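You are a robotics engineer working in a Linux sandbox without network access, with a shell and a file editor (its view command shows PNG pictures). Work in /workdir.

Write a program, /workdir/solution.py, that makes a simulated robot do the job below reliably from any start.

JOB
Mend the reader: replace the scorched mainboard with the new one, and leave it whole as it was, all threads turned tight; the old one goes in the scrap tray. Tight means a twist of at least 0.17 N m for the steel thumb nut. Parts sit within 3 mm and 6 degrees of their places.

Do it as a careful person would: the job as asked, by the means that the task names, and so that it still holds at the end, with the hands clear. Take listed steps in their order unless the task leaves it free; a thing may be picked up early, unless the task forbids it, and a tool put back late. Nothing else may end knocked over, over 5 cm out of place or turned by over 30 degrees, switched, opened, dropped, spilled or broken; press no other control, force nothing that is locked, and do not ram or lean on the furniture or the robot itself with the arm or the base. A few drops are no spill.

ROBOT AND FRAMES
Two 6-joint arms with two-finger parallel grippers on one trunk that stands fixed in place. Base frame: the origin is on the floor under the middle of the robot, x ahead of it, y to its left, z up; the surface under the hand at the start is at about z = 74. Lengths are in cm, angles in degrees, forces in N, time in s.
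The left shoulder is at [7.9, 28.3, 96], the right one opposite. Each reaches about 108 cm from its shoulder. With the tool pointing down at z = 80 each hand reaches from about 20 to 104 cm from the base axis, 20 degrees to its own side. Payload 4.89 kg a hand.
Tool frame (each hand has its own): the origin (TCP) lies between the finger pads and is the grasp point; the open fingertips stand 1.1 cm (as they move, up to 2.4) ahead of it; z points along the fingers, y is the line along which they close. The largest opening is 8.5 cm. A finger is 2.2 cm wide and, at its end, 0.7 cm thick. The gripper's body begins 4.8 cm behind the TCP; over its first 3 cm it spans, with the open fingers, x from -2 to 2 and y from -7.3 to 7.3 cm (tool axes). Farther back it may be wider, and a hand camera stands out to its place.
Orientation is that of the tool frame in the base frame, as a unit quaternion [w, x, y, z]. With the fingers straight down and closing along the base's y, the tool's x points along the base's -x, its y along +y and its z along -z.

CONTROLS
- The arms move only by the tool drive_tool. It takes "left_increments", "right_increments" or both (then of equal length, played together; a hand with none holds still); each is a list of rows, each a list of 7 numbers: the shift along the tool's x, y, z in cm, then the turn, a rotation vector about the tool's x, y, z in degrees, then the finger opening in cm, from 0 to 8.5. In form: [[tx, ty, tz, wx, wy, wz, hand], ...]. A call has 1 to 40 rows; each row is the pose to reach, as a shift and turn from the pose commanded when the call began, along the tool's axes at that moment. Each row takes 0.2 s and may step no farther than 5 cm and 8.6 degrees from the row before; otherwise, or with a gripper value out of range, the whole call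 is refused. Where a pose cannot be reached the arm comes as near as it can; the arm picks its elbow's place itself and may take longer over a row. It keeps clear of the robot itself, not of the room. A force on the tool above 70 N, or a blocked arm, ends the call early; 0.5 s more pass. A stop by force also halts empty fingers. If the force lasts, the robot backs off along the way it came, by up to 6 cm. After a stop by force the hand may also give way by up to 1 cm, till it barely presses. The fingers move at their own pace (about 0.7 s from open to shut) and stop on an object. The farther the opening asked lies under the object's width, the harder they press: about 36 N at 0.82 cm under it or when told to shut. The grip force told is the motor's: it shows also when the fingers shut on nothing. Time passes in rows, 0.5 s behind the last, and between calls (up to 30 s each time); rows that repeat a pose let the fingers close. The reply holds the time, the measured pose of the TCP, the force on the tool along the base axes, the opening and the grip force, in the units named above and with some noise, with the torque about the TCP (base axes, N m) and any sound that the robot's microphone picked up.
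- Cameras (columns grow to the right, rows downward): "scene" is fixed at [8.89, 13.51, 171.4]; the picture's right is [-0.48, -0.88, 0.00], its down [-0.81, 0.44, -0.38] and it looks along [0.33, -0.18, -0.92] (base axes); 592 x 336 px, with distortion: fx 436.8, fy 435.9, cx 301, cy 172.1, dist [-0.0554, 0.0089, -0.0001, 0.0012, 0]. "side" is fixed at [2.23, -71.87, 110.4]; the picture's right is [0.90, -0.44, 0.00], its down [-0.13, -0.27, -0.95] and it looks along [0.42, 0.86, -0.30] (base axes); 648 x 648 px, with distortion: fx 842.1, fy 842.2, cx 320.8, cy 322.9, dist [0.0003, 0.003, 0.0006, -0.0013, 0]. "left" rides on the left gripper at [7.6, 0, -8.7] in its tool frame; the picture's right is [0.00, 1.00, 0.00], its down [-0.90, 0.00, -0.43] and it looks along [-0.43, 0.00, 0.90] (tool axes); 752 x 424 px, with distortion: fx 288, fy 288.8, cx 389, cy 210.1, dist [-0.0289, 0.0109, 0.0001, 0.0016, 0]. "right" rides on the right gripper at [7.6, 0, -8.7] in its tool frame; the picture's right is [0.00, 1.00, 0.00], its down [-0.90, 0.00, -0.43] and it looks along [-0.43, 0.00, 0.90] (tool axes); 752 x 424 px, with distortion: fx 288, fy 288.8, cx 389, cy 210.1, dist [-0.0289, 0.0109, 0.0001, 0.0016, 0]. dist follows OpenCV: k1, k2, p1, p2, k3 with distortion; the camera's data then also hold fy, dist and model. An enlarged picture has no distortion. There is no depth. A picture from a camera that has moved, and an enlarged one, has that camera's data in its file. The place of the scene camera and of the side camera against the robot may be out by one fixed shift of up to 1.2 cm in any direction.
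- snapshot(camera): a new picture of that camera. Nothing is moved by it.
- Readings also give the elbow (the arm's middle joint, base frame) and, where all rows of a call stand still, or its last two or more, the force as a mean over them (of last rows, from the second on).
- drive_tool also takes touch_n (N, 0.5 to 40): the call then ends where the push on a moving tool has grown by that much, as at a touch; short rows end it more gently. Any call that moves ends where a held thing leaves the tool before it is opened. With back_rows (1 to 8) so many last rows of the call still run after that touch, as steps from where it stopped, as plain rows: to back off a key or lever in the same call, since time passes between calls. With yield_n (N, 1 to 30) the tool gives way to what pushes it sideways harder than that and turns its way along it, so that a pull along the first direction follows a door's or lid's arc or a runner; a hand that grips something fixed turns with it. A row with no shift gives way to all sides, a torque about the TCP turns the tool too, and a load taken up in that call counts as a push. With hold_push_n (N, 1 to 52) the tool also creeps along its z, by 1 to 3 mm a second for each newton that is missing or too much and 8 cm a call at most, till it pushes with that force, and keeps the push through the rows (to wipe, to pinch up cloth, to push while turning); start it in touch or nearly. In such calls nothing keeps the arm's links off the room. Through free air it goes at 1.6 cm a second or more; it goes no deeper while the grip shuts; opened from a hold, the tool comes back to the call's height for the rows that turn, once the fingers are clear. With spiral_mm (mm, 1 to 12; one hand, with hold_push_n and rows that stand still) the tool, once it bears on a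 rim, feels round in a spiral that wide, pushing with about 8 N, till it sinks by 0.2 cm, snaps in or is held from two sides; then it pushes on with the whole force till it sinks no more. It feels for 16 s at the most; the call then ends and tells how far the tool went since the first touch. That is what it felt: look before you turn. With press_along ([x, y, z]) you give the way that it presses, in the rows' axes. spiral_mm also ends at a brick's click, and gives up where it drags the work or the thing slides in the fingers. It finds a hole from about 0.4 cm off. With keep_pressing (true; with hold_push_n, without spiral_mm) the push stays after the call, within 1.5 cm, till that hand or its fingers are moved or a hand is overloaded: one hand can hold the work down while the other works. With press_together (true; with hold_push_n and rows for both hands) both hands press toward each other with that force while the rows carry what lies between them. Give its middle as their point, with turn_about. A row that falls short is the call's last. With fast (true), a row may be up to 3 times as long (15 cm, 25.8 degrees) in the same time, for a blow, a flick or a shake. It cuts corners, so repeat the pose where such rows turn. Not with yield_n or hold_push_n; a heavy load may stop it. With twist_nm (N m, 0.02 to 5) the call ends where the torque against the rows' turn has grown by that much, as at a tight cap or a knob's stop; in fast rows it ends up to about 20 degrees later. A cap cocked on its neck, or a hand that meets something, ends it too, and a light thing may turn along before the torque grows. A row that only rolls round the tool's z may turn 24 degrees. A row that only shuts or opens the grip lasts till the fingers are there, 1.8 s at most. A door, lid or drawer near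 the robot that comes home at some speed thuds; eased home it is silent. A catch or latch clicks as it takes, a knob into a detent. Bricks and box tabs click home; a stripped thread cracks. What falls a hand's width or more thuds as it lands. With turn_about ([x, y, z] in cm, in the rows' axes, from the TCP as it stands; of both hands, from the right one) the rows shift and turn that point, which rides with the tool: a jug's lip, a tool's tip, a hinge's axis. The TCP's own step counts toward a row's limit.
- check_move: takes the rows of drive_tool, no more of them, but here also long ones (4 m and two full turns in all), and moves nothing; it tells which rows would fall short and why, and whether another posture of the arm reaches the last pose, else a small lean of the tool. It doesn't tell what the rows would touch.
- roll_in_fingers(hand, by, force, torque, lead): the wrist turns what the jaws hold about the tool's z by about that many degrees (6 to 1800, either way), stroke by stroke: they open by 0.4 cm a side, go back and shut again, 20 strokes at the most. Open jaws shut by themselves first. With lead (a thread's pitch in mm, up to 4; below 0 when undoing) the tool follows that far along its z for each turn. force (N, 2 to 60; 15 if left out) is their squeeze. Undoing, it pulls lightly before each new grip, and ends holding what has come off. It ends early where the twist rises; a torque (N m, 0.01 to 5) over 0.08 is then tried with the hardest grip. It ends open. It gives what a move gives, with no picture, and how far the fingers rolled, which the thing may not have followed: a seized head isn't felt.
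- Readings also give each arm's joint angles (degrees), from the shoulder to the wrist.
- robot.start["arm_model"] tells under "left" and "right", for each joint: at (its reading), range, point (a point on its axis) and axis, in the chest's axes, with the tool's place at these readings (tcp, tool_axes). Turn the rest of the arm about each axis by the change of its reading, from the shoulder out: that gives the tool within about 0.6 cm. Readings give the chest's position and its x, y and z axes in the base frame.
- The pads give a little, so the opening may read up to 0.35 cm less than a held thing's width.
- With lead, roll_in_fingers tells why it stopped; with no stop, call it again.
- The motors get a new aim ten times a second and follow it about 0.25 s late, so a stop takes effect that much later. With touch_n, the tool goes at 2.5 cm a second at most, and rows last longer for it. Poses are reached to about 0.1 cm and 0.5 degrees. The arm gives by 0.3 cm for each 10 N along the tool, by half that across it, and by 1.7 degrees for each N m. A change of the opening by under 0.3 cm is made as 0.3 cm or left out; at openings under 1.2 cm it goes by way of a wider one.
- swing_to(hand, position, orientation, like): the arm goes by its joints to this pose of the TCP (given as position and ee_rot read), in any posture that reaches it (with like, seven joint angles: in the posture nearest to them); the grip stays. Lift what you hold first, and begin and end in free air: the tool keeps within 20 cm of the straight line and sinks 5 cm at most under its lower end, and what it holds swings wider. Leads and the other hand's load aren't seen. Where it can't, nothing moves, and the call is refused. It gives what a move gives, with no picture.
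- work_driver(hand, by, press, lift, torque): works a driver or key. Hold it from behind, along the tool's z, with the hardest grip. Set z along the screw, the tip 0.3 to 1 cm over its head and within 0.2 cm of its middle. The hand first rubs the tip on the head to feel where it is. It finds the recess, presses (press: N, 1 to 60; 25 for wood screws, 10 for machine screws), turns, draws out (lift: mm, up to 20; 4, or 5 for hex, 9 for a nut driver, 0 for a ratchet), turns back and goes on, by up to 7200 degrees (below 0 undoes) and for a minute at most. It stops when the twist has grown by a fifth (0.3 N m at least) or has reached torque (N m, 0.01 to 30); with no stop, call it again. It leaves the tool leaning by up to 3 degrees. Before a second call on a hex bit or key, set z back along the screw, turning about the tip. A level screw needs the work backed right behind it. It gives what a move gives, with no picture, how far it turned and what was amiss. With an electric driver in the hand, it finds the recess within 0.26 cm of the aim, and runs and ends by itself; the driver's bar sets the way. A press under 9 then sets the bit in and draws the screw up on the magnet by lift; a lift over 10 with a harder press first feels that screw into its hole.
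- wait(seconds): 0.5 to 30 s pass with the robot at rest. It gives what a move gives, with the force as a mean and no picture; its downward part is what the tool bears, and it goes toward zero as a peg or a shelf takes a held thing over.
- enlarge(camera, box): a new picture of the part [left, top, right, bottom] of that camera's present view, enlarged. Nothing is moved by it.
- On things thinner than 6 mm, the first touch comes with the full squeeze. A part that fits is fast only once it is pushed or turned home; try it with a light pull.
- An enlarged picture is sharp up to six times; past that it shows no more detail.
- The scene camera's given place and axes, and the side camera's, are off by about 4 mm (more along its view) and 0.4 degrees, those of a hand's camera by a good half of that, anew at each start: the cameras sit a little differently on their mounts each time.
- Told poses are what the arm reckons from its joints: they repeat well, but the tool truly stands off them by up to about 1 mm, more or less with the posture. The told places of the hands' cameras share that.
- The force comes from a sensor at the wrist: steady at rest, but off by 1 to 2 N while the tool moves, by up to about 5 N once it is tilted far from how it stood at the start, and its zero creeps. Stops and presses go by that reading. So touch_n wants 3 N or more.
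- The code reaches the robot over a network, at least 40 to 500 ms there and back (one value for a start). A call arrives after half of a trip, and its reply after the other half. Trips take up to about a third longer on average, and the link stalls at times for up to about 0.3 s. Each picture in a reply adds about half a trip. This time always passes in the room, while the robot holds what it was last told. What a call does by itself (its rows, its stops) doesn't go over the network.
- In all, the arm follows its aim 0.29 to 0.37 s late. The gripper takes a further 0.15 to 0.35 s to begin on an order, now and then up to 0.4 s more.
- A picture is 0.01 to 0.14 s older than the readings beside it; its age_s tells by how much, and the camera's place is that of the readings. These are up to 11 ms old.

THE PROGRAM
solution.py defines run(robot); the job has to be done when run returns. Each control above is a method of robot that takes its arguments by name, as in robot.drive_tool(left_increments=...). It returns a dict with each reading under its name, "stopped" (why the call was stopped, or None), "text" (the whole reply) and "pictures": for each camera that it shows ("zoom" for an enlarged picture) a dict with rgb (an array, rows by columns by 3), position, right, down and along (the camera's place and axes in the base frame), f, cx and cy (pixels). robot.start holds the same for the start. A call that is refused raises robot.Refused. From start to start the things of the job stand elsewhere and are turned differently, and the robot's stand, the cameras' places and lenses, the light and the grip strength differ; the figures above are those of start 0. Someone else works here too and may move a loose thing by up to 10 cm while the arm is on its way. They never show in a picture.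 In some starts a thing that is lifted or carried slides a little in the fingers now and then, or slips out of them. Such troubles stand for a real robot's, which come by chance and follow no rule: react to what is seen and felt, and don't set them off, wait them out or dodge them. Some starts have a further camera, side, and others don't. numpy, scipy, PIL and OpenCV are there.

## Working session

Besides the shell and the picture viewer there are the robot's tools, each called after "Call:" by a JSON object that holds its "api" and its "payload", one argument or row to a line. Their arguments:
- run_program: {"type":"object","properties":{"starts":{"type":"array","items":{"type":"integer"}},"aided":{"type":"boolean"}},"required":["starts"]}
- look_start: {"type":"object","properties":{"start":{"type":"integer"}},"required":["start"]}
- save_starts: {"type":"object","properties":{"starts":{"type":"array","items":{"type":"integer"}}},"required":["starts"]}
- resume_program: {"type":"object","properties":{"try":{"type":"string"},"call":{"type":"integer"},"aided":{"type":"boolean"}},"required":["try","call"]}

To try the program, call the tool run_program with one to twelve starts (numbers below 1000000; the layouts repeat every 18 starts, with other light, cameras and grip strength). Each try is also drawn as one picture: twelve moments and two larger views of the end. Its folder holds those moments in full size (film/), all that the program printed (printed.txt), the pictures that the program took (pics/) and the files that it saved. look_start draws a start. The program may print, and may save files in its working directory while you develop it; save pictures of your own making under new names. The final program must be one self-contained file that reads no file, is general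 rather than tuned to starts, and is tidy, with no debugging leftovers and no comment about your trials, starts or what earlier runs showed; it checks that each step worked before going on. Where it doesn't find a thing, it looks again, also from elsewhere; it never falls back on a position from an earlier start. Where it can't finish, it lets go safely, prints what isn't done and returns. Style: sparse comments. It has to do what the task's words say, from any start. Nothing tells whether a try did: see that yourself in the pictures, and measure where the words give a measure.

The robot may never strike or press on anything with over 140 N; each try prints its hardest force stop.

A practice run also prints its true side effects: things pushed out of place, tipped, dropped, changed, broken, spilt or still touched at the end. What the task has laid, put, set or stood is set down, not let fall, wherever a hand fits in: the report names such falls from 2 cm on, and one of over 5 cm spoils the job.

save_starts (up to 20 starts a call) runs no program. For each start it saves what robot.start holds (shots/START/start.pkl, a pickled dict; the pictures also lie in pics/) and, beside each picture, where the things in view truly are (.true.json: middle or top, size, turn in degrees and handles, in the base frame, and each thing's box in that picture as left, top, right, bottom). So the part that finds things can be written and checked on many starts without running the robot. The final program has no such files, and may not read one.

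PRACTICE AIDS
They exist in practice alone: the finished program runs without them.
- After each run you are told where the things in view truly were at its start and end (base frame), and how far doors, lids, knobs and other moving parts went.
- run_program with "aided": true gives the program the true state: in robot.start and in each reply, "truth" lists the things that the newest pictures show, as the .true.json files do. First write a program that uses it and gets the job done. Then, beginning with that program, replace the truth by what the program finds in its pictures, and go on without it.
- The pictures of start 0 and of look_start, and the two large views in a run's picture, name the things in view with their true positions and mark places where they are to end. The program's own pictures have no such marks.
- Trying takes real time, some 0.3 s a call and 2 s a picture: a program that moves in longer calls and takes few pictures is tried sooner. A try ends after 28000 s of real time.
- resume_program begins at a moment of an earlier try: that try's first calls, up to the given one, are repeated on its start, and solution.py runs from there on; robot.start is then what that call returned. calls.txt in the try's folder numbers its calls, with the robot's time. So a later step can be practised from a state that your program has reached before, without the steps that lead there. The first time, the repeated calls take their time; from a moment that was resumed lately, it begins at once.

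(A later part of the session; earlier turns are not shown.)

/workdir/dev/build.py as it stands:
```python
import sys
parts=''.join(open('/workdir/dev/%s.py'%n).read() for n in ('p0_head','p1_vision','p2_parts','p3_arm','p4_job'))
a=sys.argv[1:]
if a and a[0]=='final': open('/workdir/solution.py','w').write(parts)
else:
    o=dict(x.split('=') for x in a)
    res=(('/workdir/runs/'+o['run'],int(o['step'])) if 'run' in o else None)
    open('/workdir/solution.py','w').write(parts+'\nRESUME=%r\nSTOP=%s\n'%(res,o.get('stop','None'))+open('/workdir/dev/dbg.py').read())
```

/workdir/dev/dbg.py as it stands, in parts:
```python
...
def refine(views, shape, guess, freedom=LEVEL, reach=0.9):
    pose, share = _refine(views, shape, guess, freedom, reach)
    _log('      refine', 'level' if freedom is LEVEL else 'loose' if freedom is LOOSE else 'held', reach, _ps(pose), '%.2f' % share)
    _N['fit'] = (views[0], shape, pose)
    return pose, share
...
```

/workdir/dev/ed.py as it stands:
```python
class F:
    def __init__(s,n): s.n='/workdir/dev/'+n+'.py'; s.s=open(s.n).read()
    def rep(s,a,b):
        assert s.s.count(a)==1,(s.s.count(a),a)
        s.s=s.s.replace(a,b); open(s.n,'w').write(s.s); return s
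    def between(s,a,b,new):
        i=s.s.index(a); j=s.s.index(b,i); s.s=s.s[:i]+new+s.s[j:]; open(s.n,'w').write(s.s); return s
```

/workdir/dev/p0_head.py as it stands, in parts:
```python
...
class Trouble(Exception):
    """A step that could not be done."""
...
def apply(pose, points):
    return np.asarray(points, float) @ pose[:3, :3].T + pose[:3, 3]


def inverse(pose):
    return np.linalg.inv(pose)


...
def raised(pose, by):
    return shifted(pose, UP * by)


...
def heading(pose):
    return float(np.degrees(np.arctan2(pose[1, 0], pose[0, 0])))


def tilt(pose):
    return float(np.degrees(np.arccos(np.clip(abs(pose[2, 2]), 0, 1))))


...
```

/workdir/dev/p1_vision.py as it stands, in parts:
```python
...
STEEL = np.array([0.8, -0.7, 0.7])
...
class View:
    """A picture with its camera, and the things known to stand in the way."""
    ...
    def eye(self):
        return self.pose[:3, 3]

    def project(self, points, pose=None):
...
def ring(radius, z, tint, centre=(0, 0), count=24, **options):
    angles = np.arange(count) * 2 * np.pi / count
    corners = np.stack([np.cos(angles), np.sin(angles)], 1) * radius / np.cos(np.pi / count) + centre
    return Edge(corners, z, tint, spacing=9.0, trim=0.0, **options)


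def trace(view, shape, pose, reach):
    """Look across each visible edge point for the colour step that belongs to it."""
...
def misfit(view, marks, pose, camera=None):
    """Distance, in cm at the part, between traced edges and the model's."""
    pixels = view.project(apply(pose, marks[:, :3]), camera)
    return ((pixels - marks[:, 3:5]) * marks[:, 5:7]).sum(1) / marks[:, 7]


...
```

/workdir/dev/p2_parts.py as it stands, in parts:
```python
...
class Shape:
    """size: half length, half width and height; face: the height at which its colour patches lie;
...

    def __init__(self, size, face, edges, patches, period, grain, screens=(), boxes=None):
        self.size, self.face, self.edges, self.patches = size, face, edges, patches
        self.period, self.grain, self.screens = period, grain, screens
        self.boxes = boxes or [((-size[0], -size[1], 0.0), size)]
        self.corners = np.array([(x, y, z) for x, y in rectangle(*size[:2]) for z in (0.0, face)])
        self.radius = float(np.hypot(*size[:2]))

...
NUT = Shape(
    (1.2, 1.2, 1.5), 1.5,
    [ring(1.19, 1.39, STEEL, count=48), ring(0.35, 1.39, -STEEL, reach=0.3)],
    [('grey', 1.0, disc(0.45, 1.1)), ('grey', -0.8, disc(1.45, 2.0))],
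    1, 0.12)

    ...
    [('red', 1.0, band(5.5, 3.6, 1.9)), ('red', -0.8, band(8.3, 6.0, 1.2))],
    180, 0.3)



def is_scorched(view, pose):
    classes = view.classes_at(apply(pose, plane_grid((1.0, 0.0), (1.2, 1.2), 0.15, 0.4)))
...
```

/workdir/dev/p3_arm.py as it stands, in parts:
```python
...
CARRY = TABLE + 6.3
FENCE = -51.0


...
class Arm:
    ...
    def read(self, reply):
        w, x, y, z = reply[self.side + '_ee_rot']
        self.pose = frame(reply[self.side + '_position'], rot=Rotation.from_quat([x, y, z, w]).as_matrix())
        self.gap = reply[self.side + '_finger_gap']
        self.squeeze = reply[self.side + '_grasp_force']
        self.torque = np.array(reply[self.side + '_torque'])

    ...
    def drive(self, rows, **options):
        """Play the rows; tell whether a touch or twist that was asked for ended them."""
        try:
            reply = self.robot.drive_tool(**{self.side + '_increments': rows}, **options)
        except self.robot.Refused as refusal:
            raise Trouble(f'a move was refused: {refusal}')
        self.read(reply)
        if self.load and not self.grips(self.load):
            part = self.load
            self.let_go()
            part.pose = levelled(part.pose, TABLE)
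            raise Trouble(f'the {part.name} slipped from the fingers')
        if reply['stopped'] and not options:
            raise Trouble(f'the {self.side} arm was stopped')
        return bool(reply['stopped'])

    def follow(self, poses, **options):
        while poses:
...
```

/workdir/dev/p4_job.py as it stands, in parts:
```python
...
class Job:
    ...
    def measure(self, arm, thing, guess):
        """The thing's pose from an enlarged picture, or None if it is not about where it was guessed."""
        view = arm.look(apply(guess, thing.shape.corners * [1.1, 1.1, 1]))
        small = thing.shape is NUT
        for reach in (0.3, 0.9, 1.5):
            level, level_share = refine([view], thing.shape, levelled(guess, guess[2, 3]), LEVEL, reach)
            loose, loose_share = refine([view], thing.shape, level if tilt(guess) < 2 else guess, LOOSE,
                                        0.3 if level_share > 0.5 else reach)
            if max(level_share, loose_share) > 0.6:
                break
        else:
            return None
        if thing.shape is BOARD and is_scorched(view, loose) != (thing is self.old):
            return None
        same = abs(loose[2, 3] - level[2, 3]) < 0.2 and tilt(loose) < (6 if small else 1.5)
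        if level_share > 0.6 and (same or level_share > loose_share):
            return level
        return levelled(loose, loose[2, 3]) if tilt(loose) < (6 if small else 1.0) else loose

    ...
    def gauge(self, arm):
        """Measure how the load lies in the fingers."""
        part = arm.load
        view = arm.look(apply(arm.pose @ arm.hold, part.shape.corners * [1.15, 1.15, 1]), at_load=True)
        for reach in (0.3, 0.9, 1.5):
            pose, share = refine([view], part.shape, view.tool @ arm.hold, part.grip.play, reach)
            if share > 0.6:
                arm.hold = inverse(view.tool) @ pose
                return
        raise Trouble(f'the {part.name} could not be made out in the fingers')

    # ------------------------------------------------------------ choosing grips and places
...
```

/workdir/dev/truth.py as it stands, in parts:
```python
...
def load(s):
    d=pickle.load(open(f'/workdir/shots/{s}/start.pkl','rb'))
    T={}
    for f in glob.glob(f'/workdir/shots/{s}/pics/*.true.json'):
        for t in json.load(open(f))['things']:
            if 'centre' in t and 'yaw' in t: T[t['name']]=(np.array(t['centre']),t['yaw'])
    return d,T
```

View /workdir/m.png

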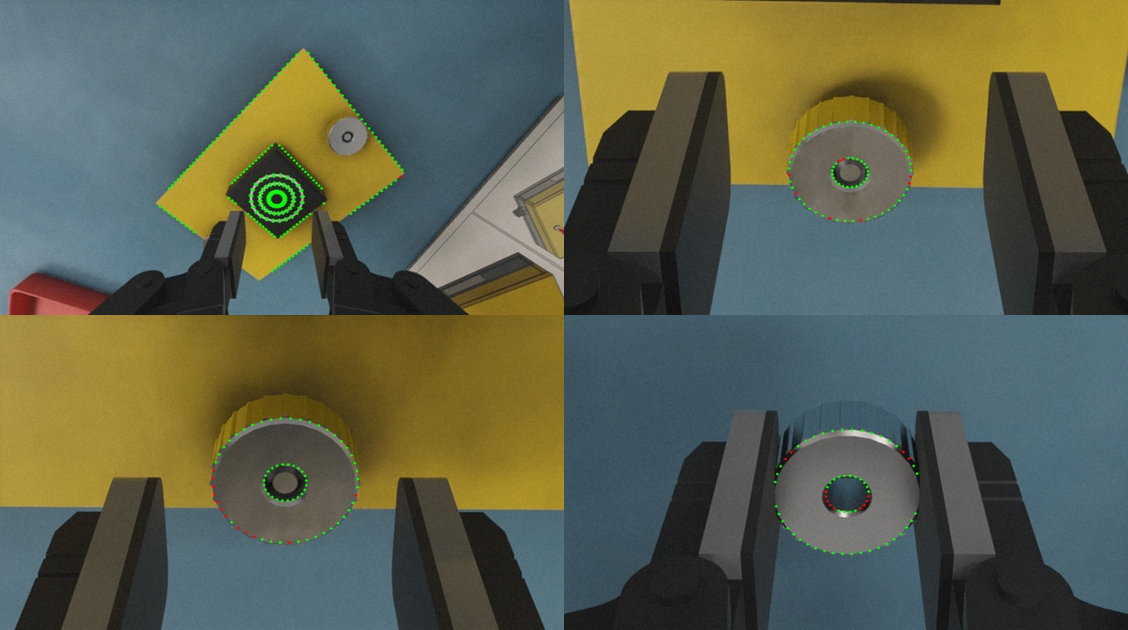

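```bash
cd /workdir/dev && cat > kl.py <<'E'
import pickle,sys,glob
exec(''.join(open('/workdir/dev/%s.py'%n).read() for n in ('p0_head','p1_vision','p2_parts','p3_arm','p4_job')))
def kload(f):
    d,g=pickle.load(open(f,'rb'))
    v=View.__new__(View); v.__dict__.update(d); v.rgb=cv2.imdecode(d['rgb'],1).astype(np.float32)
    return v,g
def ps(p): return 'None' if p is None else '(%.2f %.2f %.2f y%.1f t%.1f)' % (*p[:3, 3], heading(p), tilt(p))
def draw(view,shape,pose,r=20):
    im=np.clip(view.rgb,0,255).astype('u1').copy(); m=trace(view,shape,pose,0.08)
    for p,e,w,s in zip(view.project(apply(pose,m[:,:3])),misfit(view,m,pose),m[:,8],m[:,7]):
        cv2.circle(im,(int(p[0]*16),int(p[1]*16)),r,(0,255,0) if abs(e)<max(0.045,1/s) and w>0.4 else (255,0,0),-1,cv2.LINE_AA,4)
    return im
E
cat > t5.py <<'E'
exec(open('kl.py').read())
R='/workdir/runs/014_start1/'
ims=[]
for f in ('k0017_nut','k0019_nut','k0043_heldnut'):
    v,g=kload(R+f+'.pkl')
    print(f,ps(g),v.eye.round(2),v.focus)
    c=v.project(apply(g,[0,0,1.2])).astype(int)
    im=np.clip(v.rgb,0,255).astype('u1')[max(0,c[1]-130):c[1]+130,c[0]-130:c[0]+130]
    ims.append(cv2.resize(im,(520,520),interpolation=cv2.INTER_CUBIC))
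cv2.imwrite('/workdir/m.png',np.hstack(ims)[...,::-1])
E
python t5.py; grep -n "nut" /workdir/shots/1/pics/*scene*.true.json | head; python - <<'E'
import json,glob
f=glob.glob('/workdir/shots/1/pics/*scene*.true.json')[0]
print(json.dumps(json.load(open(f)))[:1800])
E
```

```text
k0017_nut (61.42 3.92 78.00 y70.7 t0.0) [65.06 14.92 94.8 ] [1296.9 1296.9]
k0019_nut (61.40 3.87 78.00 y70.6 t0.0) [63.8  10.91 91.54] [1149.9 1149.9]
k0043_heldnut (47.80 16.12 80.30 y78.9 t0.1) [46.4   8.61 91.84] [1048. 1048.]
1:{"time_s": 0.0, "things": [{"name": "reader housing", "centre": [63.3, 9.2, 76.7], "size": [16.3, 11.0, 5.4], "yaw": -109.0, "tilt": 0, "foot_top_z": [74.0, 79.4], "box": [225, 197, 278, 239]}, {"name": "mainboard", "centre": [74.4, -18.9, 75.9], "size": [5.6, 8.4, 1.0], "yaw": 8.0, "tilt": 0, "foot_top_z": [75.4, 76.4], "box": [277, 116, 300, 142]}, {"name": "yellow cover", "centre": [63.5, 9.8, 77.8], "size": [15.0, 11.0, 3.6], "yaw": -109.0, "tilt": 0, "foot_top_z": [76.0, 79.6], "box": [215, 182, 276, 238]}, {"name": "steel thumb nut", "centre": [65.5, 15.5, 78.8], "size": [2.4, 2.4, 1.5], "yaw": -109.0, "tilt": 0, "foot_top_z": [78.0, 79.5], "box": [222, 212, 230, 220]}, {"name": "steel thumb nut", "centre": [61.5, 4.0, 78.8], "size": [2.4, 2.4, 1.5], "yaw": -109.0, "tilt": 0, "foot_top_z": [78.0, 79.5], "box": [260, 194, 267, 203]}, {"name": "scrap tray", "top": [51.0, -20.3, 74.4], "size": [14.8, 10.4], "yaw": -90.0}, {"name": "scrap tray", "centre": [51.0, -20.3, 75.3], "size": [16.0, 11.5, 2.6], "yaw": -90.0, "tilt": 0, "foot_top_z": [74.0, 76.6], "box": [313, 143, 373, 201]}, {"name": "spare rest", "centre": [74.4, -18.9, 74.7], "size": [10.0, 3.6, 1.4], "yaw": -82.0, "tilt": 0, "foot_top_z": [74.0, 75.4], "box": [273, 116, 300, 145]}, {"name": "leaflet",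 "centre": [90.7, 4.8, 87.3], "size": [42.0, 19.3, 26.5], "yaw": -88.0, "tilt": 0, "foot_top_z": [74.0, 100.5], "box": [107, 47, 266, 211]}]}
{"time_s": 0.0, "things": [{"name": "reader housing", "centre": [63.3, 9.2, 76.7], "size": [16.3, 11.0, 5.4], "yaw": -109.0, "tilt": 0, "foot_top_z": [74.0, 79.4], "box": [225, 197, 278, 239]}, {"name": "mainboard", "centre": [74.4, -18.9, 75.9], "size": [5.6, 8.4, 1.0], "yaw": 8.0, "tilt": 0, "foot_top_z": [75.4, 76.4], "box": [277, 116, 300, 142]}, {"name": "yellow cover", "centre": [63.5, 9.8, 77.8], "size": [15.0, 11.0, 3.6], "yaw": -109.0, "tilt": 0, "foot_top_z": [76.0, 79.6], "box": [215, 182, 276, 238]}, {"name": "steel thumb nut", "centre": [65.5, 15.5, 78.8], "size": [2.4, 2.4, 1.5], "yaw": -109.0, "tilt": 0, "foot_top_z": [78.0, 79.5], "box": [222, 212, 230, 220]}, {"name": "steel thumb nut", "centre": [61.5, 4.0, 78.8], "size": [2.4, 2.4, 1.5], "yaw": -109.0, "tilt": 0, "foot_top_z": [78.0, 79.5], "box": [260, 194, 267, 203]}, {"name": "scrap tray", "top": [51.0, -20.3, 74.4], "size": [14.8, 10.4], "yaw": -90.0}, {"name": "scrap tray", "centre": [51.0, -20.3, 75.3], "size": [16.0, 11.5, 2.6], "yaw": -90.0, "tilt": 0, "foot_top_z": [74.0, 76.6], "box": [313, 143, 373, 201]}, {"name": "spare rest", "centre": [74.4, -18.9, 74.7], "size": [10.0, 3.6, 1.4], "yaw": -82.0, "tilt": 0, "foot_top_z": [74.0, 75.4], "box": [273, 116, 300, 145]}, {"name": "leaflet", "centre": [90.7, 4.8, 87.3], "size": [42.0, 19.3, 26.5], "yaw": -88.0, "tilt": 0, "foot_top_z": [74.0, 100.5], "box": [107, 47, 266, 211]}]}
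```

View /workdir/m.png

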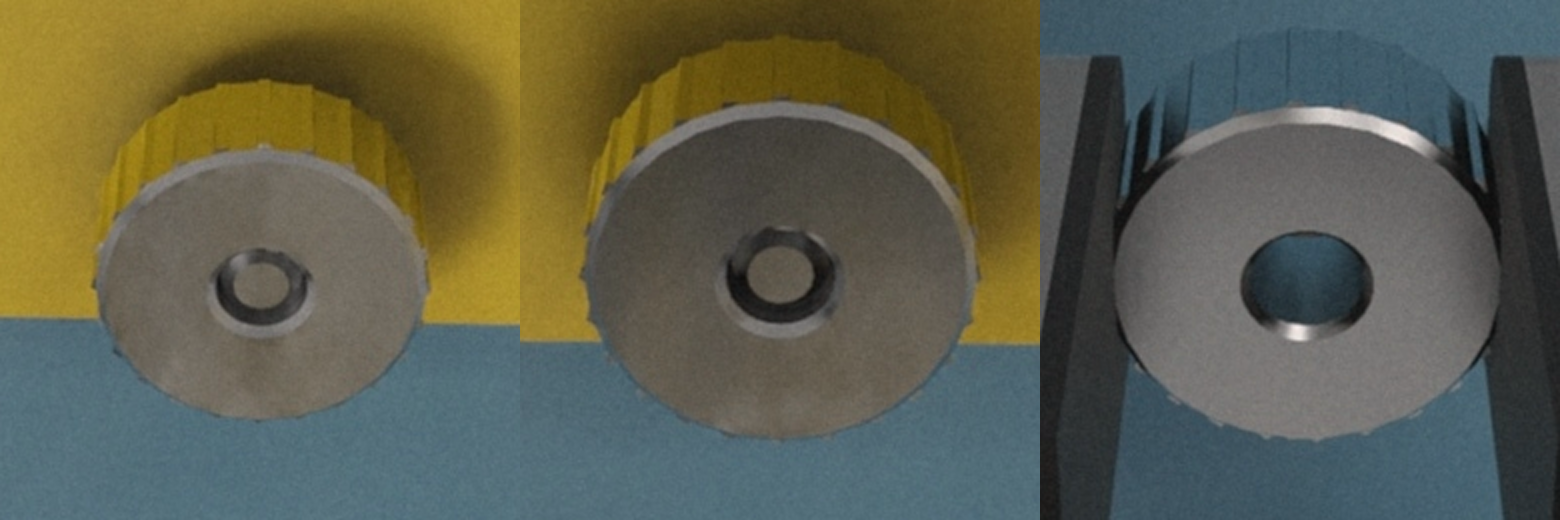

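```bash
cd /workdir/dev && cat > t5.py <<'E'
exec(open('kl.py').read())
R='/workdir/runs/014_start1/'
V=[kload(R+f+'.pkl') for f in ('k0017_nut','k0019_nut','k0043_heldnut')]
for r in (1.17,1.19,1.2,1.21,1.22):
  for bore in (0,1):
    sh=Shape((1.2,1.2,1.5),1.5,[ring(r,1.39,STEEL,count=48)]+[ring(0.35,1.39,-STEEL,reach=0.3)]*bore,[],1,0.12)
    out=[]
    for v,g in V:
        p,s=refine([v],sh,g,(9,9,2,1e-3,1e-3,1e-3),0.3); d=p[:3,3]-g[:3,3]; 
        p2,s2=refine([v],sh,g,(9,9,1e-4,1e-3,1e-3,1e-3),0.3); d2=p2[:3,3]-g[:3,3]
        a=(g[:3,3]-v.eye)*[1,1,0]; a/=np.linalg.norm(a)
        out.append('away %.2f dz %.2f s%.2f / lvl away %.2f s%.2f'%(d@a,d[2],s,d2@a,s2))
    print(r,bore,' | '.join(out))
E
python t5.py
```

```text
1.17 0 away -0.24 dz 0.41 s0.85 / lvl away 0.04 s0.67 | away -0.22 dz 0.31 s0.73 / lvl away -0.05 s0.60 | away -0.19 dz 0.25 s0.90 / lvl away 0.03 s0.77
1.17 1 away -0.22 dz 0.38 s0.89 / lvl away 0.05 s0.79 | away -0.20 dz 0.27 s0.82 / lvl away -0.05 s0.74 | away -0.19 dz 0.24 s0.75 / lvl away -0.01 s0.78
1.19 0 away -0.05 dz 0.16 s0.85 / lvl away 0.06 s0.88 | away -0.09 dz 0.11 s0.73 / lvl away -0.04 s0.69 | away -0.08 dz 0.10 s0.90 / lvl away 0.00 s0.88
1.19 1 away -0.04 dz 0.15 s0.88 / lvl away 0.06 s0.89 | away -0.08 dz 0.09 s0.82 / lvl away -0.03 s0.81 | away -0.08 dz 0.09 s0.75 / lvl away -0.02 s0.70
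1.2 0 away 0.04 dz 0.03 s0.85 / lvl away 0.06 s0.88 | away -0.03 dz 0.01 s0.73 / lvl away -0.03 s0.73 | away -0.00 dz -0.00 s0.86 / lvl away -0.01 s0.86
1.2 1 away 0.05 dz 0.03 s0.88 / lvl away 0.07 s0.88 | away -0.03 dz -0.00 s0.82 / lvl away -0.03 s0.82 | away -0.02 dz 0.02 s0.75 / lvl away -0.01 s0.80
1.21 0 away 0.14 dz -0.10 s0.85 / lvl away 0.07 s0.85 | away 0.03 dz -0.09 s0.73 / lvl away -0.02 s0.75 | away 0.03 dz -0.05 s0.86 / lvl away -0.01 s0.86
1.21 1 away 0.14 dz -0.09 s0.88 / lvl away 0.07 s0.88 | away 0.03 dz -0.09 s0.82 / lvl away -0.02 s0.83 | away 0.03 dz -0.06 s0.77 / lvl away -0.01 s0.80
1.22 0 away 0.24 dz -0.23 s0.85 / lvl away 0.08 s0.81 | away 0.09 dz -0.20 s0.73 / lvl away -0.01 s0.71 | away 0.09 dz -0.13 s0.82 / lvl away -0.01 s0.82
1.22 1 away 0.23 dz -0.21 s0.89 / lvl away 0.08 s0.86 | away 0.09 dz -0.18 s0.83 / lvl away -0.01 s0.82 | away 0.09 dz -0.14 s0.74 / lvl away -0.01 s0.73
```

```bash
cd /workdir/dev && python - <<'E'
from ed import F
F('p2_parts').rep("[ring(1.19, 1.39, STEEL, count=48), ring(0.35, 1.39, -STEEL, reach=0.3)],","[ring(1.2, 1.39, STEEL, count=48)],")\
 .rep("""    1, 0.12)""","""    1, 0.12, doubt=6.0)""")\
 .rep("def __init__(self, size, face, edges, patches, period, grain, screens=(), boxes=None):","def __init__(self, size, face, edges, patches, period, grain, screens=(), boxes=None, doubt=1.0):")\
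 .rep("self.period, self.grain, self.screens = period, grain, screens","self.period, self.grain, self.screens, self.doubt = period, grain, screens, doubt")\
 .rep("""screens: boxes of it that hide its own edges.\"\"\"""","""screens: boxes of it that hide its own edges;
    doubt: the tilt that one picture cannot tell from level.\"\"\"""")\
 .rep("180, 0.3)\n\n\n\n","180, 0.3)\n\n\n")
F('p3_arm').rep("self.torque = np.array(reply[self.side + '_torque'])","self.push = reply[self.side + '_force'][2]")\
 .rep("""            raise Trouble(f'the {self.side} arm was stopped')
""","""            raise Trouble(f'the {self.side} arm was stopped')
        if 'hold_push_n' in options and self.push > 2:
            self.follow([raised(self.pose, GIVE * self.push)])
""").rep("FENCE = -51.0","FENCE = -51.0\nGIVE = 0.038  # cm for each newton along the tool")
F('p4_job').rep("""        small = thing.shape is NUT
""","").rep("tilt(loose) < (6 if small else 1.5)","tilt(loose) < thing.shape.doubt + 0.5").rep("tilt(loose) < (6 if small else 1.0)","tilt(loose) < thing.shape.doubt")\
 .rep("""            if share > 0.6:
                arm.hold = inverse(view.tool) @ pose
""","""            if share > 0.6:
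                if tilt(inverse(view.tool @ arm.hold) @ pose) < 0.7 * part.shape.doubt:
                    pose = refine([view], part.shape, view.tool @ arm.hold, (*part.grip.play[:3], 1e-3, 1e-3, 1.5), reach)[0]
                arm.hold = inverse(view.tool) @ pose
""")
E
python build.py
```

```text
(no output)
```

Call:
{"api": "run_program", "payload": {
  "starts": [1]
}}

```text
start 1: the program ran to its end; ended at 411 s after 169 calls; force stops 0; side effects: rd bar is still touched; pressed on wally- with the arm or base; picture: runs/015_start1/film.png
truly, at the start (base frame, cm): reader housing middle [63.3, 9.2, 76.7], turned -109.0 degrees; mainboard middle [74.4, -18.9, 75.9], turned 8.0 degrees; yellow cover middle [63.5, 9.8, 77.8], turned -109.0 degrees; steel thumb nut middle [65.5, 15.5, 78.8], turned -109.0 degrees; steel thumb nut middle [61.5, 4.0, 78.8], turned -109.0 degrees; scrap tray top [51.0, -20.3, 74.4], turned -90.0 degrees; scrap tray middle [51.0, -20.3, 75.3], turned -90.0 degrees; spare rest middle [74.4, -18.9, 74.7], turned -82.0 degrees; leaflet middle [90.7, 4.8, 87.3], turned -88.0 degrees
truly, at the end (base frame, cm): reader housing middle [63.2, 9.1, 76.7], turned -109.0 degrees; mainboard middle [74.4, -18.9, 75.9], turned 8.0 degrees; white clamp bar middle [79.2, 44.0, 80.6], turned -110.0 degrees; yellow cover middle [51.0, 39.1, 75.8], turned -108.0 degrees; steel thumb nut middle [80.0, 35.0, 74.7], turned -156.0 degrees; steel thumb nut middle [47.0, 12.1, 74.7], turned -67.0 degrees; scorched mainboard middle [63.4, 9.7, 76.1], turned -19.0 degrees; scrap tray top [51.0, -20.3, 74.4], turned -90.0 degrees; scrap tray middle [51.0, -20.3, 75.3], turned -90.0 degrees; leaflet middle [90.7,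 4.8, 87.3], turned -88.0 degrees; spare rest middle [74.4, -18.9, 74.7], turned -82.0 degrees
truly, parts that move: spray bottle trigger turns from 0 (shut) to 20 (open) degrees: -0 at the start, -0 to -0 on the way, -0 at the end
step 0 find the parts call 0 clock 0.0
step 1 take off the first thumb nut call 6 clock 15.9
step 2 take off the second thumb nut call 50 clock 148.5
step 3 take off the cover call 86 clock 264.8
Trying again: the place for the cover is not free.
step 4 take off the clamp bar call 109 clock 305.6
Trying again: the place for the clamp bar is not free.
Trying again: the place for the clamp bar is not free.
Trying again: the place for the clamp bar is not free.
Trying again: the left arm was stopped.
Trying again: the left arm was stopped.
Trying again: the left arm was stopped.
Stopped, as the left arm fell short. Not done: take off the clamp bar; put the scorched board in the scrap tray; fit the new board; fit the clamp bar; fit the cover; screw the first thumb nut tight; screw the second thumb nut tight.
While clearing the left hand: the left arm was stopped.
While clearing the left hand: the left arm was stopped.
While clearing the left hand: the left arm was stopped.
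calls 169 clock 410.7 cpu 12
```

```bash
cd /workdir/runs/015_start1 && sed -n '/===== 1/,$p' log.txt | cut -c1-210 | awk 'NR>22 && NR<34 || NR>112' | head -190
```

```text
[  17   41.2] choose first thumb nut  
[  17   41.2]    -> left 4 [61.42  3.89 80.77] w-85 t0 stretch 56.6 room 15.1
[  18   44.0]     l 4  [61.39  3.81 82.68] w-85 t0.5 gap 3.52 0.1 F [-0.1, 0.1, 0.4] T [-0.02, 0.0, 0.0]  
[  18   44.0] measure left first thumb nut 
[  19   44.0]       refine level 0.3 (61.42 3.92 78.00 y71.5 t0.0) 0.81
[  19   44.0]       refine loose 0.3 (61.44 4.00 78.10 y71.7 t1.1) 0.79
[  19   44.0]    -> first thumb nut (61.42 3.92 78.00 y71.5 t0.0) from (61.42 3.89 78.00 y71.5 t0.0)
[  20   45.9]     l 2  [61.41  3.96 82.69] w-86 t0.2 gap 3.52 0.0 F [0.0, 0.0, 0.3] T [0.0, 0.0, 0.0]  
[  21   48.7]     l 9 {'touch_n': 5} [61.44  3.96 80.79] w-86 t0.1 gap 3.52 0.0 F [0.1, 0.1, 0.6] T [-0.01, 0.03, -0.02]  
[  21   48.7] unscrew left first thumb nut
[  22   52.5]     l 7  [61.45  3.97 80.79] w-160 t0.0 gap 2.33 41.0 F [0.5, -0.2, 0.4] T [0.01, -0.08, -0.03]  
[  79  250.0]       refine held 0.3 (84.16 35.24 80.38 y5.0 t0.1) 0.82
[  79  250.0]    -> hold change [0.01 0.03 0.02] [ 0. -0. -0.]
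[  80  250.0] set_down left 
[  81  252.7]     l 4  [80.01 35.08 83.11] w-0 t0.3 gap 2.35 40.5 F [-0.1, -0.2, 0.0] T [0.05, 0.0, -0.01]  
[  82  257.2]     l 18 {'touch_n': 5} [79.98 34.96 77.43] w0 t0.3 gap 2.35 40.5 F [0.0, 0.1, 0.0] T [0.01, 0.0, 0.01]  
[  83  260.1]     l 15 {'touch_n': 4} [79.98 34.95 76.74] w0 t0.2 gap 2.35 39.9 F [0.3, 0.0, 1.0] T [0.01, 0.01, 0.01] stopped in row 10 (left hand): the force on the tool changed by as much as was asked; the  
[  84  261.6]     l 1  [79.98 34.95 76.74] w0 t0.3 gap 3.52 0.2 F [0.1, -0.1, 0.3] T [0.02, 0.02, 0.01]  
[  85  263.6]     l 5  [79.99 34.94 82.75] w0 t0.3 gap 3.52 0.1 F [0.2, 0.0, -0.1] T [0.01, 0.02, -0.02]  
[  86  264.8] ===== 3 take off the cover
[  86  264.8] park cover
[  86  264.8] choose cover  
[  86  264.8]    -> left 7 [63.39  9.65 80.45] w-2 t0 stretch 55.2 room 15.1
[  86  264.8] find left cover 
[  87  268.6]     l 14  [67.31  8.3  85.86] w-1 t0.3 gap 6.31 0.2 F [0.2, 0.2, 0.3] T [-0.01, 0.04, -0.01]  
[  87  268.6] measure left cover 
[  88  268.6]       refine level 0.3 (63.36 9.62 76.00 y71.2 t0.0) 0.96
[  88  268.6]       refine loose 0.3 (63.35 9.62 76.00 y71.2 t0.1) 0.96
[  88  268.6]    -> cover (63.36 9.62 76.00 y71.2 t0.0) from (63.39 9.65 76.00 y70.7 t0.0)
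[  88  268.6] pick left cover 
[  88  268.6] reach_round left cover 
[  88  268.6] choose cover  
[  88  268.6]    -> left 7 [63.36  9.62 80.45] w-1 t0 stretch 55.2 room 15.2
[  89  270.8]     l 4  [63.42  9.58 82.83] w-1 t0.3 gap 6.31 0.1 F [-0.2, -0.3, 0.6] T [0.06, -0.03, 0.01]  
[  89  270.8] measure left cover 
[  90  270.8]       refine level 0.3 (63.34 9.63 76.00 y71.2 t0.0) 1.00
[  90  270.8]       refine loose 0.3 (63.35 9.63 76.00 y71.2 t0.0) 1.00
[  90  270.8]    -> cover (63.34 9.63 76.00 y71.2 t0.0) from (63.36 9.62 76.00 y71.2 t0.0)
[  91  272.7]     l 2  [63.33  9.65 82.85] w-1 t0.4 gap 6.31 0.1 F [0.1, -0.2, 0.1] T [0.03, 0.01, -0.01]  
[  92  274.0]     l 2  [63.33  9.65 82.73] w-1 t0.3 gap 6.31 0.1 F [0.0, -0.1, 0.2] T [0.04, 0.0, -0.01]  
[  93  277.2]     l 11 {'touch_n': 5} [63.32  9.65 80.45] w-1 t0.3 gap 6.31 0.0 F [0.0, 0.4, 0.3] T [-0.05, 0.0, 0.01]  
[  94  278.8]     l 1  [63.32  9.66 80.47] w-1 t0.3 gap 4.8 33.3 F [-0.5, -0.4, 0.5] T [0.05, -0.08, 0.0]  
[  95  282.1]     l 12 {'touch_n': 7} [63.38  9.63 84.75] w-1 t0.3 gap 4.8 33.9 F [0.0, -0.4, -1.5] T [0.08, 0.01, -0.01]  
[  96  285.6]     l 13  [52.96 30.64 84.91] w-21 t0.2 gap 4.8 33.4 F [0.3, -0.3, -1.3] T [0.03, 0.03, 0.0]  
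[  96  285.6] gauge left
[  97  285.6]       refine held 0.3 (53.00 30.57 80.46 y72.1 t0.3) 0.99
[  97  285.6]       refine held 0.3 (53.00 30.57 80.46 y72.2 t0.4) 1.00
[  97  285.6]    -> hold change [ 0.02 -0.03 -0.  ] [-0.   0.   0.2]
[  98  285.6] withdraw
[  99  287.7]     l 1  [52.97 30.63 84.91] w-21 t0.2 gap 4.8 33.3 F [0.3, -0.2, -1.0] T [0.03, 0.03, 0.0]  
[ 100  288.8]     r 1  [ 42.03 -26.94 101.94] w-3 t0.1 gap 8.52 0.0 F [-0.1, 1.0, 0.3] T [-0.13, -0.02, 0.02]  
[ 100  288.8] reserve_spot cover
[ 100  288.8]    -> (51.00 39.00 74.00 y72.2 t0.0)
[ 101  290.8]     l 5  [55.04 37.78 84.71] w-29 t0.4 gap 4.8 32.9 F [-0.1, -0.2, -1.4] T [0.04, -0.03, -0.01]  
[ 101  290.8] gauge left
[ 102  290.8]       refine held 0.3 (55.06 37.66 80.25 y72.1 t0.2) 0.99
[ 102  290.8]       refine held 0.3 (55.06 37.66 80.25 y72.1 t0.1) 0.99
[ 102  290.8]    -> hold change [ 0.  0. -0.] [ 0.  0. -0.]
[ 103  290.8] set_down left 
[ 104  293.8]     l 6  [51.02 38.93 84.77] w-31 t0.4 gap 4.8 33.2 F [0.6, -0.3, -1.1] T [0.05, 0.08, 0.0]  
[ 105  298.1]     l 17 {'touch_n': 5} [50.91 39.04 79.24] w-32 t0.4 gap 4.8 33.1 F [-0.3, -0.1, -0.9] T [0.03, -0.04, 0.02]  
[ 106  300.9]     l 15 {'touch_n': 4} [50.92 39.11 78.47] w-32 t0.2 gap 4.8 33.1 F [0.0, -0.1, 0.5] T [0.09, -0.12, 0.02] stopped in row 10 (left hand): the force on the tool changed by as much as was asked; th
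[ 107  302.7]     l 1  [50.92 39.11 78.47] w-32 t0.2 gap 6.31 0.0 F [0.0, 0.1, 0.7] T [-0.01, 0.0, 0.01]  
[ 108  304.4]     l 4  [50.87 39.07 82.71] w-32 t0.2 gap 6.31 0.2 F [0.3, -0.3, 0.0] T [0.05, 0.04, -0.01]  
[ 109  305.6] ===== 4 take off the clamp bar
[ 109  305.6] park clamp bar
[ 109  305.6] choose clamp bar  
[ 109  305.6]    -> left 35 [63.36  9.62 79.25] w-91 t0 stretch 55.0 room 12.4
[ 109  305.6] find left housing 
[ 110  311.6]     l 22  [62.61  7.51 83.89] w-89 t0.2 gap 3.84 0.0 F [-0.2, -0.2, 0.5] T [0.02, -0.01, 0.01]  
[ 110  311.6] measure left housing 
[ 111  311.6]       refine level 0.3 (63.37 9.63 74.00 y71.2 t0.0) 0.82
[ 111  311.6]       refine loose 0.3 (63.37 9.62 74.02 y71.2 t0.5) 0.84
[ 111  311.6]    -> housing (63.37 9.63 74.00 y71.2 t0.0) from (63.36 9.62 74.00 y71.2 t0.0)
[ 111  311.6] measure left clamp bar 
[ 112  311.6]       refine level 0.3 (63.37 9.62 76.70 y71.2 t0.0) 0.94
[ 112  311.6]       refine loose 0.3 (63.37 9.62 76.73 y71.2 t0.6) 0.94
[ 112  311.6]    -> clamp bar (63.37 9.62 76.70 y71.2 t0.0) from (63.37 9.63 76.70 y71.2 t0.0)
[ 112  311.6] pick left clamp bar 
[ 112  311.6] reach_round left clamp bar 
[ 112  311.6] choose clamp bar  
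[ 112  311.6]    -> left 35 [63.37  9.62 79.25] w-91 t0 stretch 55.0 room 12.4
[ 113  314.1]     l 3  [63.35  9.64 82.71] w-91 t0.3 gap 3.84 0.0 F [-0.3, 0.0, 0.2] T [-0.01, -0.07, 0.02]  
[ 114  316.2]     l 6 {'touch_n': 5} [63.39  9.58 80.73] w-91 t0.2 gap 3.84 0.0 F [-0.3, 0.2, 0.5] T [-0.04, -0.02, 0.03]  
[ 114  316.2] measure left clamp bar 
[ 115  316.2]       refine level 0.3 (63.36 9.67 76.70 y71.2 t0.0) 0.94
[ 115  316.2]       refine loose 0.3 (63.36 9.67 76.72 y71.2 t0.3) 0.94
[ 115  316.2]    -> clamp bar (63.36 9.67 76.70 y71.2 t0.0) from (63.37 9.62 76.70 y71.2 t0.0)
[ 116  318.2]     l 2  [63.4   9.71 80.7 ] w-91 t0.4 gap 3.84 0.1 F [-0.1, 0.0, 0.4] T [-0.01, -0.03, 0.01]  
[ 117  319.5]     l 2  [63.37  9.69 80.64] w-91 t0.4 gap 3.84 0.1 F [-0.1, -0.1, 0.3] T [0.01, 0.0, 0.0]  
[ 118  321.9]     l 7 {'touch_n': 5} [63.33  9.62 79.34] w-91 t0.4 gap 3.84 0.0 F [-0.1, 0.3, 0.7] T [-0.03, 0.0, 0.02]  
[ 119  324.1]     l 1  [63.33  9.62 79.34] w-91 t0.4 gap 2.59 41.3 F [-0.3, 0.4, 0.6] T [-0.06, -0.03, 0.01]  
[ 120  327.1]     l 10 {'touch_n': 7} [63.34  9.62 82.89] w-91 t0.4 gap 2.59 41.4 F [-0.1, 0.1, 0.0] T [0.0, -0.01, 0.0]  
[ 121  330.7]     l 13  [66.19 32.4  82.96] w-112 t0.2 gap 2.59 41.0 F [0.0, -0.4, -0.1] T [0.07, -0.02, 0.02]  
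[ 121  330.7] gauge left
[ 122  330.7]       refine held 0.3 (66.14 32.44 80.30 y71.7 t0.3) 0.91
[ 122  330.7]       refine held 0.3 (66.14 32.44 80.29 y71.7 t0.2) 0.91
[ 122  330.7]    -> hold change [ 0.06  0.03 -0.05] [-0.  0.  0.]
[ 123  330.7] withdraw
[ 124  333.1]     l 3  [66.19 32.38 82.96] w-112 t0.3 gap 2.59 41.0 F [0.0, -0.2, -0.2] T [0.05, -0.01, 0.02]  
[ 125  334.2]     r 1  [ 42.03 -26.94 101.95] w-3 t0.1 gap 8.52 0.1 F [-0.2, 1.2, -0.1] T [-0.15, -0.03, 0.01]  
[ 125  334.2] reserve_spot clamp bar
[ 125  334.2]    -> (72.00 47.00 74.00 y71.8 t0.0)
[ 126  337.0]     l 9  [71.14 44.26 83.1 ] w-122 t0.5 gap 2.59 40.9 F [0.0, -0.3, 0.2] T [0.05, -0.01, 0.0]  ['the left forearm leant on something, up to 12 N']
[ 126  337.0] gauge left
[ 127  337.0]       refine held 0.3 (71.07 44.31 80.43 y71.6 t0.3) 0.96
[ 127  337.0]       refine held 0.3 (71.07 44.31 80.42 y71.6 t0.5) 0.96
[ 127  337.0]    -> hold change [-0.    0.01 -0.01] [-0.  0.  0.]
[ 128  337.0] withdraw
[ 129  339.0]     l 1  [71.14 44.26 83.1 ] w-122 t0.5 gap 2.59 41.1 F [-0.3, -0.2, 0.3] T [0.02, -0.05, 0.01]  ['the left forearm leant on something, up to 13 N']
[ 130  340.1]     r 1  [ 42.02 -26.98 101.94] w-3 t0.0 gap 8.52 0.1 F [0.0, 1.0, -0.2] T [-0.13, -0.01, 0.01]  ['the left forearm leant on something, up to 13 N']
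[ 130  340.1] lay_aside left
[ 130  340.1] reserve_spot clamp bar
[ 130  340.1]    -> (54.00 13.00 74.00 y71.8 t0.0)
[ 130  340.1] set_down left 
[ 131  344.3]     l 16  [54.06 12.9  83.08] w-91 t0.7 gap 2.59 40.7 F [0.1, 0.1, 0.1] T [-0.02, 0.04, 0.02]  ['the left forearm leant on something, up to 13 N']
[ 132  348.9]     l 18 {'touch_n': 5} [54.07 12.91 77.47] w-90 t0.3 gap 2.59 40.9 F [0.3, 0.3, 0.3] T [-0.04, 0.05, 0.03]  
[ 133  351.8]     l 15 {'touch_n': 4} [53.98 12.92 76.67] w-90 t0.3 gap 2.59 40.9 F [-0.2, -0.3, 0.6] T [0.07, 0.01, 0.03] stopped in row 11 (left hand): the force on the tool changed by as much as was asked; t
[ 134  353.3]     l 1  [53.98 12.92 76.68] w-90 t0.3 gap 3.76 0.2 F [-0.1, -0.3, 0.7] T [0.06, 0.0, 0.02]  
[ 135  355.3]     l 5  [53.99 12.93 82.7 ] w-90 t0.3 gap 3.76 0.0 F [0.2, 0.5, 0.1] T [-0.08, 0.03, -0.02]  
[ 135  355.3] choose clamp bar  
[ 135  355.3]    -> left 35 [54.   13.   76.55] w-91 t0 stretch 44.7 room 19.4
[ 135  355.3] find left clamp bar 
[ 136  357.5]     l 6  [53.16 10.31 82.84] w-88 t0.3 gap 3.76 0.1 F [-0.1, 0.2, 0.0] T [0.0, -0.01, 0.0]  
[ 136  357.5] measure left clamp bar 
[ 137  357.5]       refine level 0.3 (53.92 12.94 74.00 y71.9 t0.0) 1.00
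[ 137  357.5]       refine loose 0.3 (53.91 12.94 74.06 y71.9 t0.4) 1.00
[ 137  357.5]    -> clamp bar (53.92 12.94 74.00 y71.9 t0.0) from (54.00 13.00 74.00 y71.8 t0.0)
[ 137  357.5] pick left clamp bar 
[ 137  357.5] reach_round left clamp bar 
[ 137  357.5] choose clamp bar  
[ 137  357.5]    -> left 35 [53.92 12.94 76.55] w-91 t0 stretch 44.7 room 19.4
[ 138  359.7]     l 4  [53.88 12.95 82.72] w-91 t0.3 gap 3.76 0.0 F [-0.1, -0.5, 0.7] T [0.07, -0.02, 0.0]  
[ 139  363.1]     l 12 {'touch_n': 5} [53.95 12.89 78.  ] w-91 t0.1 gap 3.76 0.1 F [0.4, 0.2, 0.8] T [-0.01, 0.08, 0.05]  
[ 139  363.1] measure left clamp bar 
[ 140  363.1]       refine level 0.3 (53.94 12.96 74.00 y71.9 t0.0) 0.99
[ 140  363.1]       refine loose 0.3 (53.93 12.96 74.01 y71.9 t0.2) 0.99
[ 140  363.1]    -> clamp bar (53.94 12.96 74.00 y71.9 t0.0) from (53.92 12.94 74.00 y71.9 t0.0)
[ 141  364.9]     l 2  [53.95 13.02 78.01] w-91 t0.1 gap 3.76 0.0 F [0.0, 0.4, 0.7] T [-0.06, 0.02, 0.03]  
[ 142  366.2]     l 2  [53.88 12.95 78.03] w-91 t0.1 gap 3.76 0.0 F [-0.4, 0.6, 0.5] T [-0.07, -0.05, 0.02]  
[ 143  368.6]     l 7 {'touch_n': 5} [54.04 12.96 76.48] w-91 t0.1 gap 3.76 0.0 F [0.1, 0.1, 1.0] T [-0.01, 0.03, 0.01]  
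[ 144  371.0]     l 1  [54.04 12.95 76.5 ] w-90 t0.5 gap 2.59 40.9 F [-0.4, 0.1, 0.7] T [-0.02, -0.05, 0.02]  
[ 145  375.4]     l 17 {'touch_n': 7} [53.97 12.94 82.79] w-90 t0.5 gap 2.59 41.2 F [0.1, -0.2, -0.4] T [0.04, 0.02, 0.0]  
[ 145  375.4] reserve_spot clamp bar
[ 145  375.4]    -> (54.00 13.00 74.00 y71.9 t0.0)
[ 146  377.5]     l 6  [53.13 10.32 82.86] w-87 t0.5 gap 2.59 41.3 F [-0.1, 0.5, -0.2] T [-0.05, 0.01, 0.0]  
[ 146  377.5] gauge left
[ 147  377.5]       refine held 0.3 (53.05 10.32 80.41 y71.6 t0.2) 0.99
[ 147  377.5]       refine held 0.3 (53.05 10.32 80.40 y71.6 t0.1) 0.99
[ 147  377.5]    -> hold change [ 0.07 -0.1   0.01] [-0.   0.  -0.1]
[ 148  377.5] withdraw
[ 149  379.5]     l 1  [53.14 10.33 82.86] w-87 t0.5 gap 2.59 40.8 F [-0.1, 0.8, -0.3] T [-0.11, 0.01, 0.0]  
[ 150  380.7]     r 1  [ 42.03 -26.94 101.94] w-3 t0.1 gap 8.52 0.0 F [-0.5, 0.8, -0.1] T [-0.09, -0.08, 0.01]  
[ 150  380.7] reserve_spot clamp bar
[ 150  380.7]    -> (80.00 48.00 74.00 y71.8 t0.0)
[ 151  386.0]     l 19  [78.77 42.77 82.64] w-120 t0.5 gap 2.59 40.6 F [-0.3, 0.0, 0.2] T [0.0, -0.01, 0.01] stopped in row 19 (left hand): the arm was blocked (forearm on something outside); the com ['the left
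[ 151  386.0] withdraw
[ 152  387.6]     l 3  [78.76 42.71 82.84] w-120 t0.5 gap 2.59 41.2 F [-0.2, -0.2, -0.4] T [0.02, 0.01, 0.01]  ['hardest press of base, trunk or arm so far: 59 N']
[ 153  388.7]     r 1  [ 42.03 -26.94 101.94] w-3 t0.1 gap 8.52 0.1 F [-0.4, 0.3, 0.0] T [-0.03, -0.07, 0.01]  ['hardest press of base, trunk or arm so far: 59 N']
[ 154  391.1]     l 3  [78.94 42.94 82.6 ] w-120 t0.6 gap 2.59 40.8 F [0.2, 0.2, -0.3] T [-0.05, 0.05, 0.01] stopped in row 3 (left hand): the arm was blocked (forearm on something outside); the comm ['the left
[ 154  391.1] withdraw
[ 155  392.6]     l 3  [78.92 42.93 82.84] w-120 t0.5 gap 2.59 41.3 F [0.6, -0.1, 0.0] T [0.01, 0.1, 0.0]  ['hardest press of base, trunk or arm so far: 77 N']
[ 156  393.8]     r 1  [ 42.03 -26.94 101.94] w-3 t0.1 gap 8.52 0.0 F [-0.3, 0.4, 0.5] T [-0.04, -0.04, 0.01]  ['hardest press of base, trunk or arm so far: 77 N']
[ 156  393.8] lay_aside left
[ 156  393.8] set_down left 
[ 157  395.0]     l 4  [79.17 43.87 82.86] w-121 t0.5 gap 2.59 40.7 F [-0.5, 0.2, 0.1] T [-0.04, -0.08, 0.02] stopped in row 3 (left hand): the arm was blocked (forearm on something outside); the comm ['the lef
[ 157  395.0] TROUBLE in set_down the left arm was stopped
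[ 157  395.0] TROUBLE in lay_aside the left arm was stopped
[ 157  395.0] withdraw
[ 158  396.2]     l 1  [79.16 43.86 82.86] w-121 t0.5 gap 2.59 40.9 F [-0.1, 0.2, 0.0] T [-0.03, -0.01, 0.02]  ['the left forearm leant on something, up to 5 N', 'hardest press of base, trunk or arm so far: 77 
[ 159  397.3]     r 1  [ 42.02 -26.96 101.94] w-3 t0.0 gap 8.52 0.0 F [-0.4, 0.9, 0.3] T [-0.1, -0.06, 0.01]  ['the left forearm leant on something, up to 5 N', 'hardest press of base, trunk or arm so far: 77 N
[ 160  398.9]     l 3  [79.23 44.   82.81] w-121 t0.7 gap 2.59 41.2 F [-0.2, 0.5, 0.2] T [-0.08, -0.02, 0.02]  ['the left forearm leant on something, up to 83 N', 'hardest press of base, trunk or arm so far: 83
[ 160  398.9] TROUBLE in park the left arm fell short
[ 160  398.9] withdraw
[ 161  400.3]     l 3  [79.18 43.98 82.85] w-121 t0.7 gap 2.59 40.9 F [-0.5, 0.1, -0.1] T [-0.03, -0.07, 0.02] stopped in row 3 (left hand): the arm was blocked (forearm on something outside); the comm ['the le
[ 161  400.3] TROUBLE in withdraw the left arm was stopped
[ 161  400.3] withdraw
[ 162  401.4]     l 1  [79.17 43.97 82.86] w-121 t0.7 gap 2.59 41.2 F [-0.3, 0.3, 0.1] T [-0.06, -0.06, 0.02]  ['the left forearm leant on something, up to 22 N', 'hardest press of base, trunk or arm so far: 84
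[ 163  402.6]     r 1  [ 42.04 -27.05 101.92] w-2 t0.0 gap 8.52 0.2 F [-0.4, 0.6, -0.2] T [-0.07, -0.06, 0.02]  ['the left forearm leant on something, up to 15 N', 'hardest press of base, trunk or arm so far: 8
[ 163  402.6] lay_aside left
[ 163  402.6] set_down left 
[ 164  403.9]     l 4  [79.25 44.   82.85] w-121 t0.8 gap 2.59 41.1 F [-0.2, 0.0, 0.2] T [-0.02, -0.03, 0.02] stopped in row 3 (left hand): the arm was blocked (forearm on something outside); the comm ['the lef
[ 164  403.9] TROUBLE in set_down the left arm was stopped
[ 164  403.9] TROUBLE in lay_aside the left arm was stopped
[ 164  403.9] withdraw
[ 165  405.1]     l 1  [79.29 44.01 82.8 ] w-122 t0.8 gap 2.59 40.5 F [-0.2, 0.7, -0.1] T [-0.11, -0.04, 0.01]  ['the left forearm leant on something, up to 30 N', 'hardest press of base, trunk or arm so far: 8
[ 166  406.3]     r 1  [ 42.01 -27.07 101.94] w-2 t0.0 gap 8.52 0.1 F [-0.3, 0.4, -0.6] T [-0.04, -0.05, 0.02]  ['the left forearm leant on something, up to 17 N', 'hardest press of base, trunk or arm so far: 8
[ 166  406.3] lay_aside left
[ 166  406.3] set_down left 
[ 167  407.9]     l 6  [79.23 43.99 82.76] w-122 t0.8 gap 2.59 40.8 F [-0.2, 0.5, -0.3] T [-0.06, -0.01, 0.02] stopped in row 5 (left hand): the arm was blocked (forearm on something outside); the comm ['the le
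```

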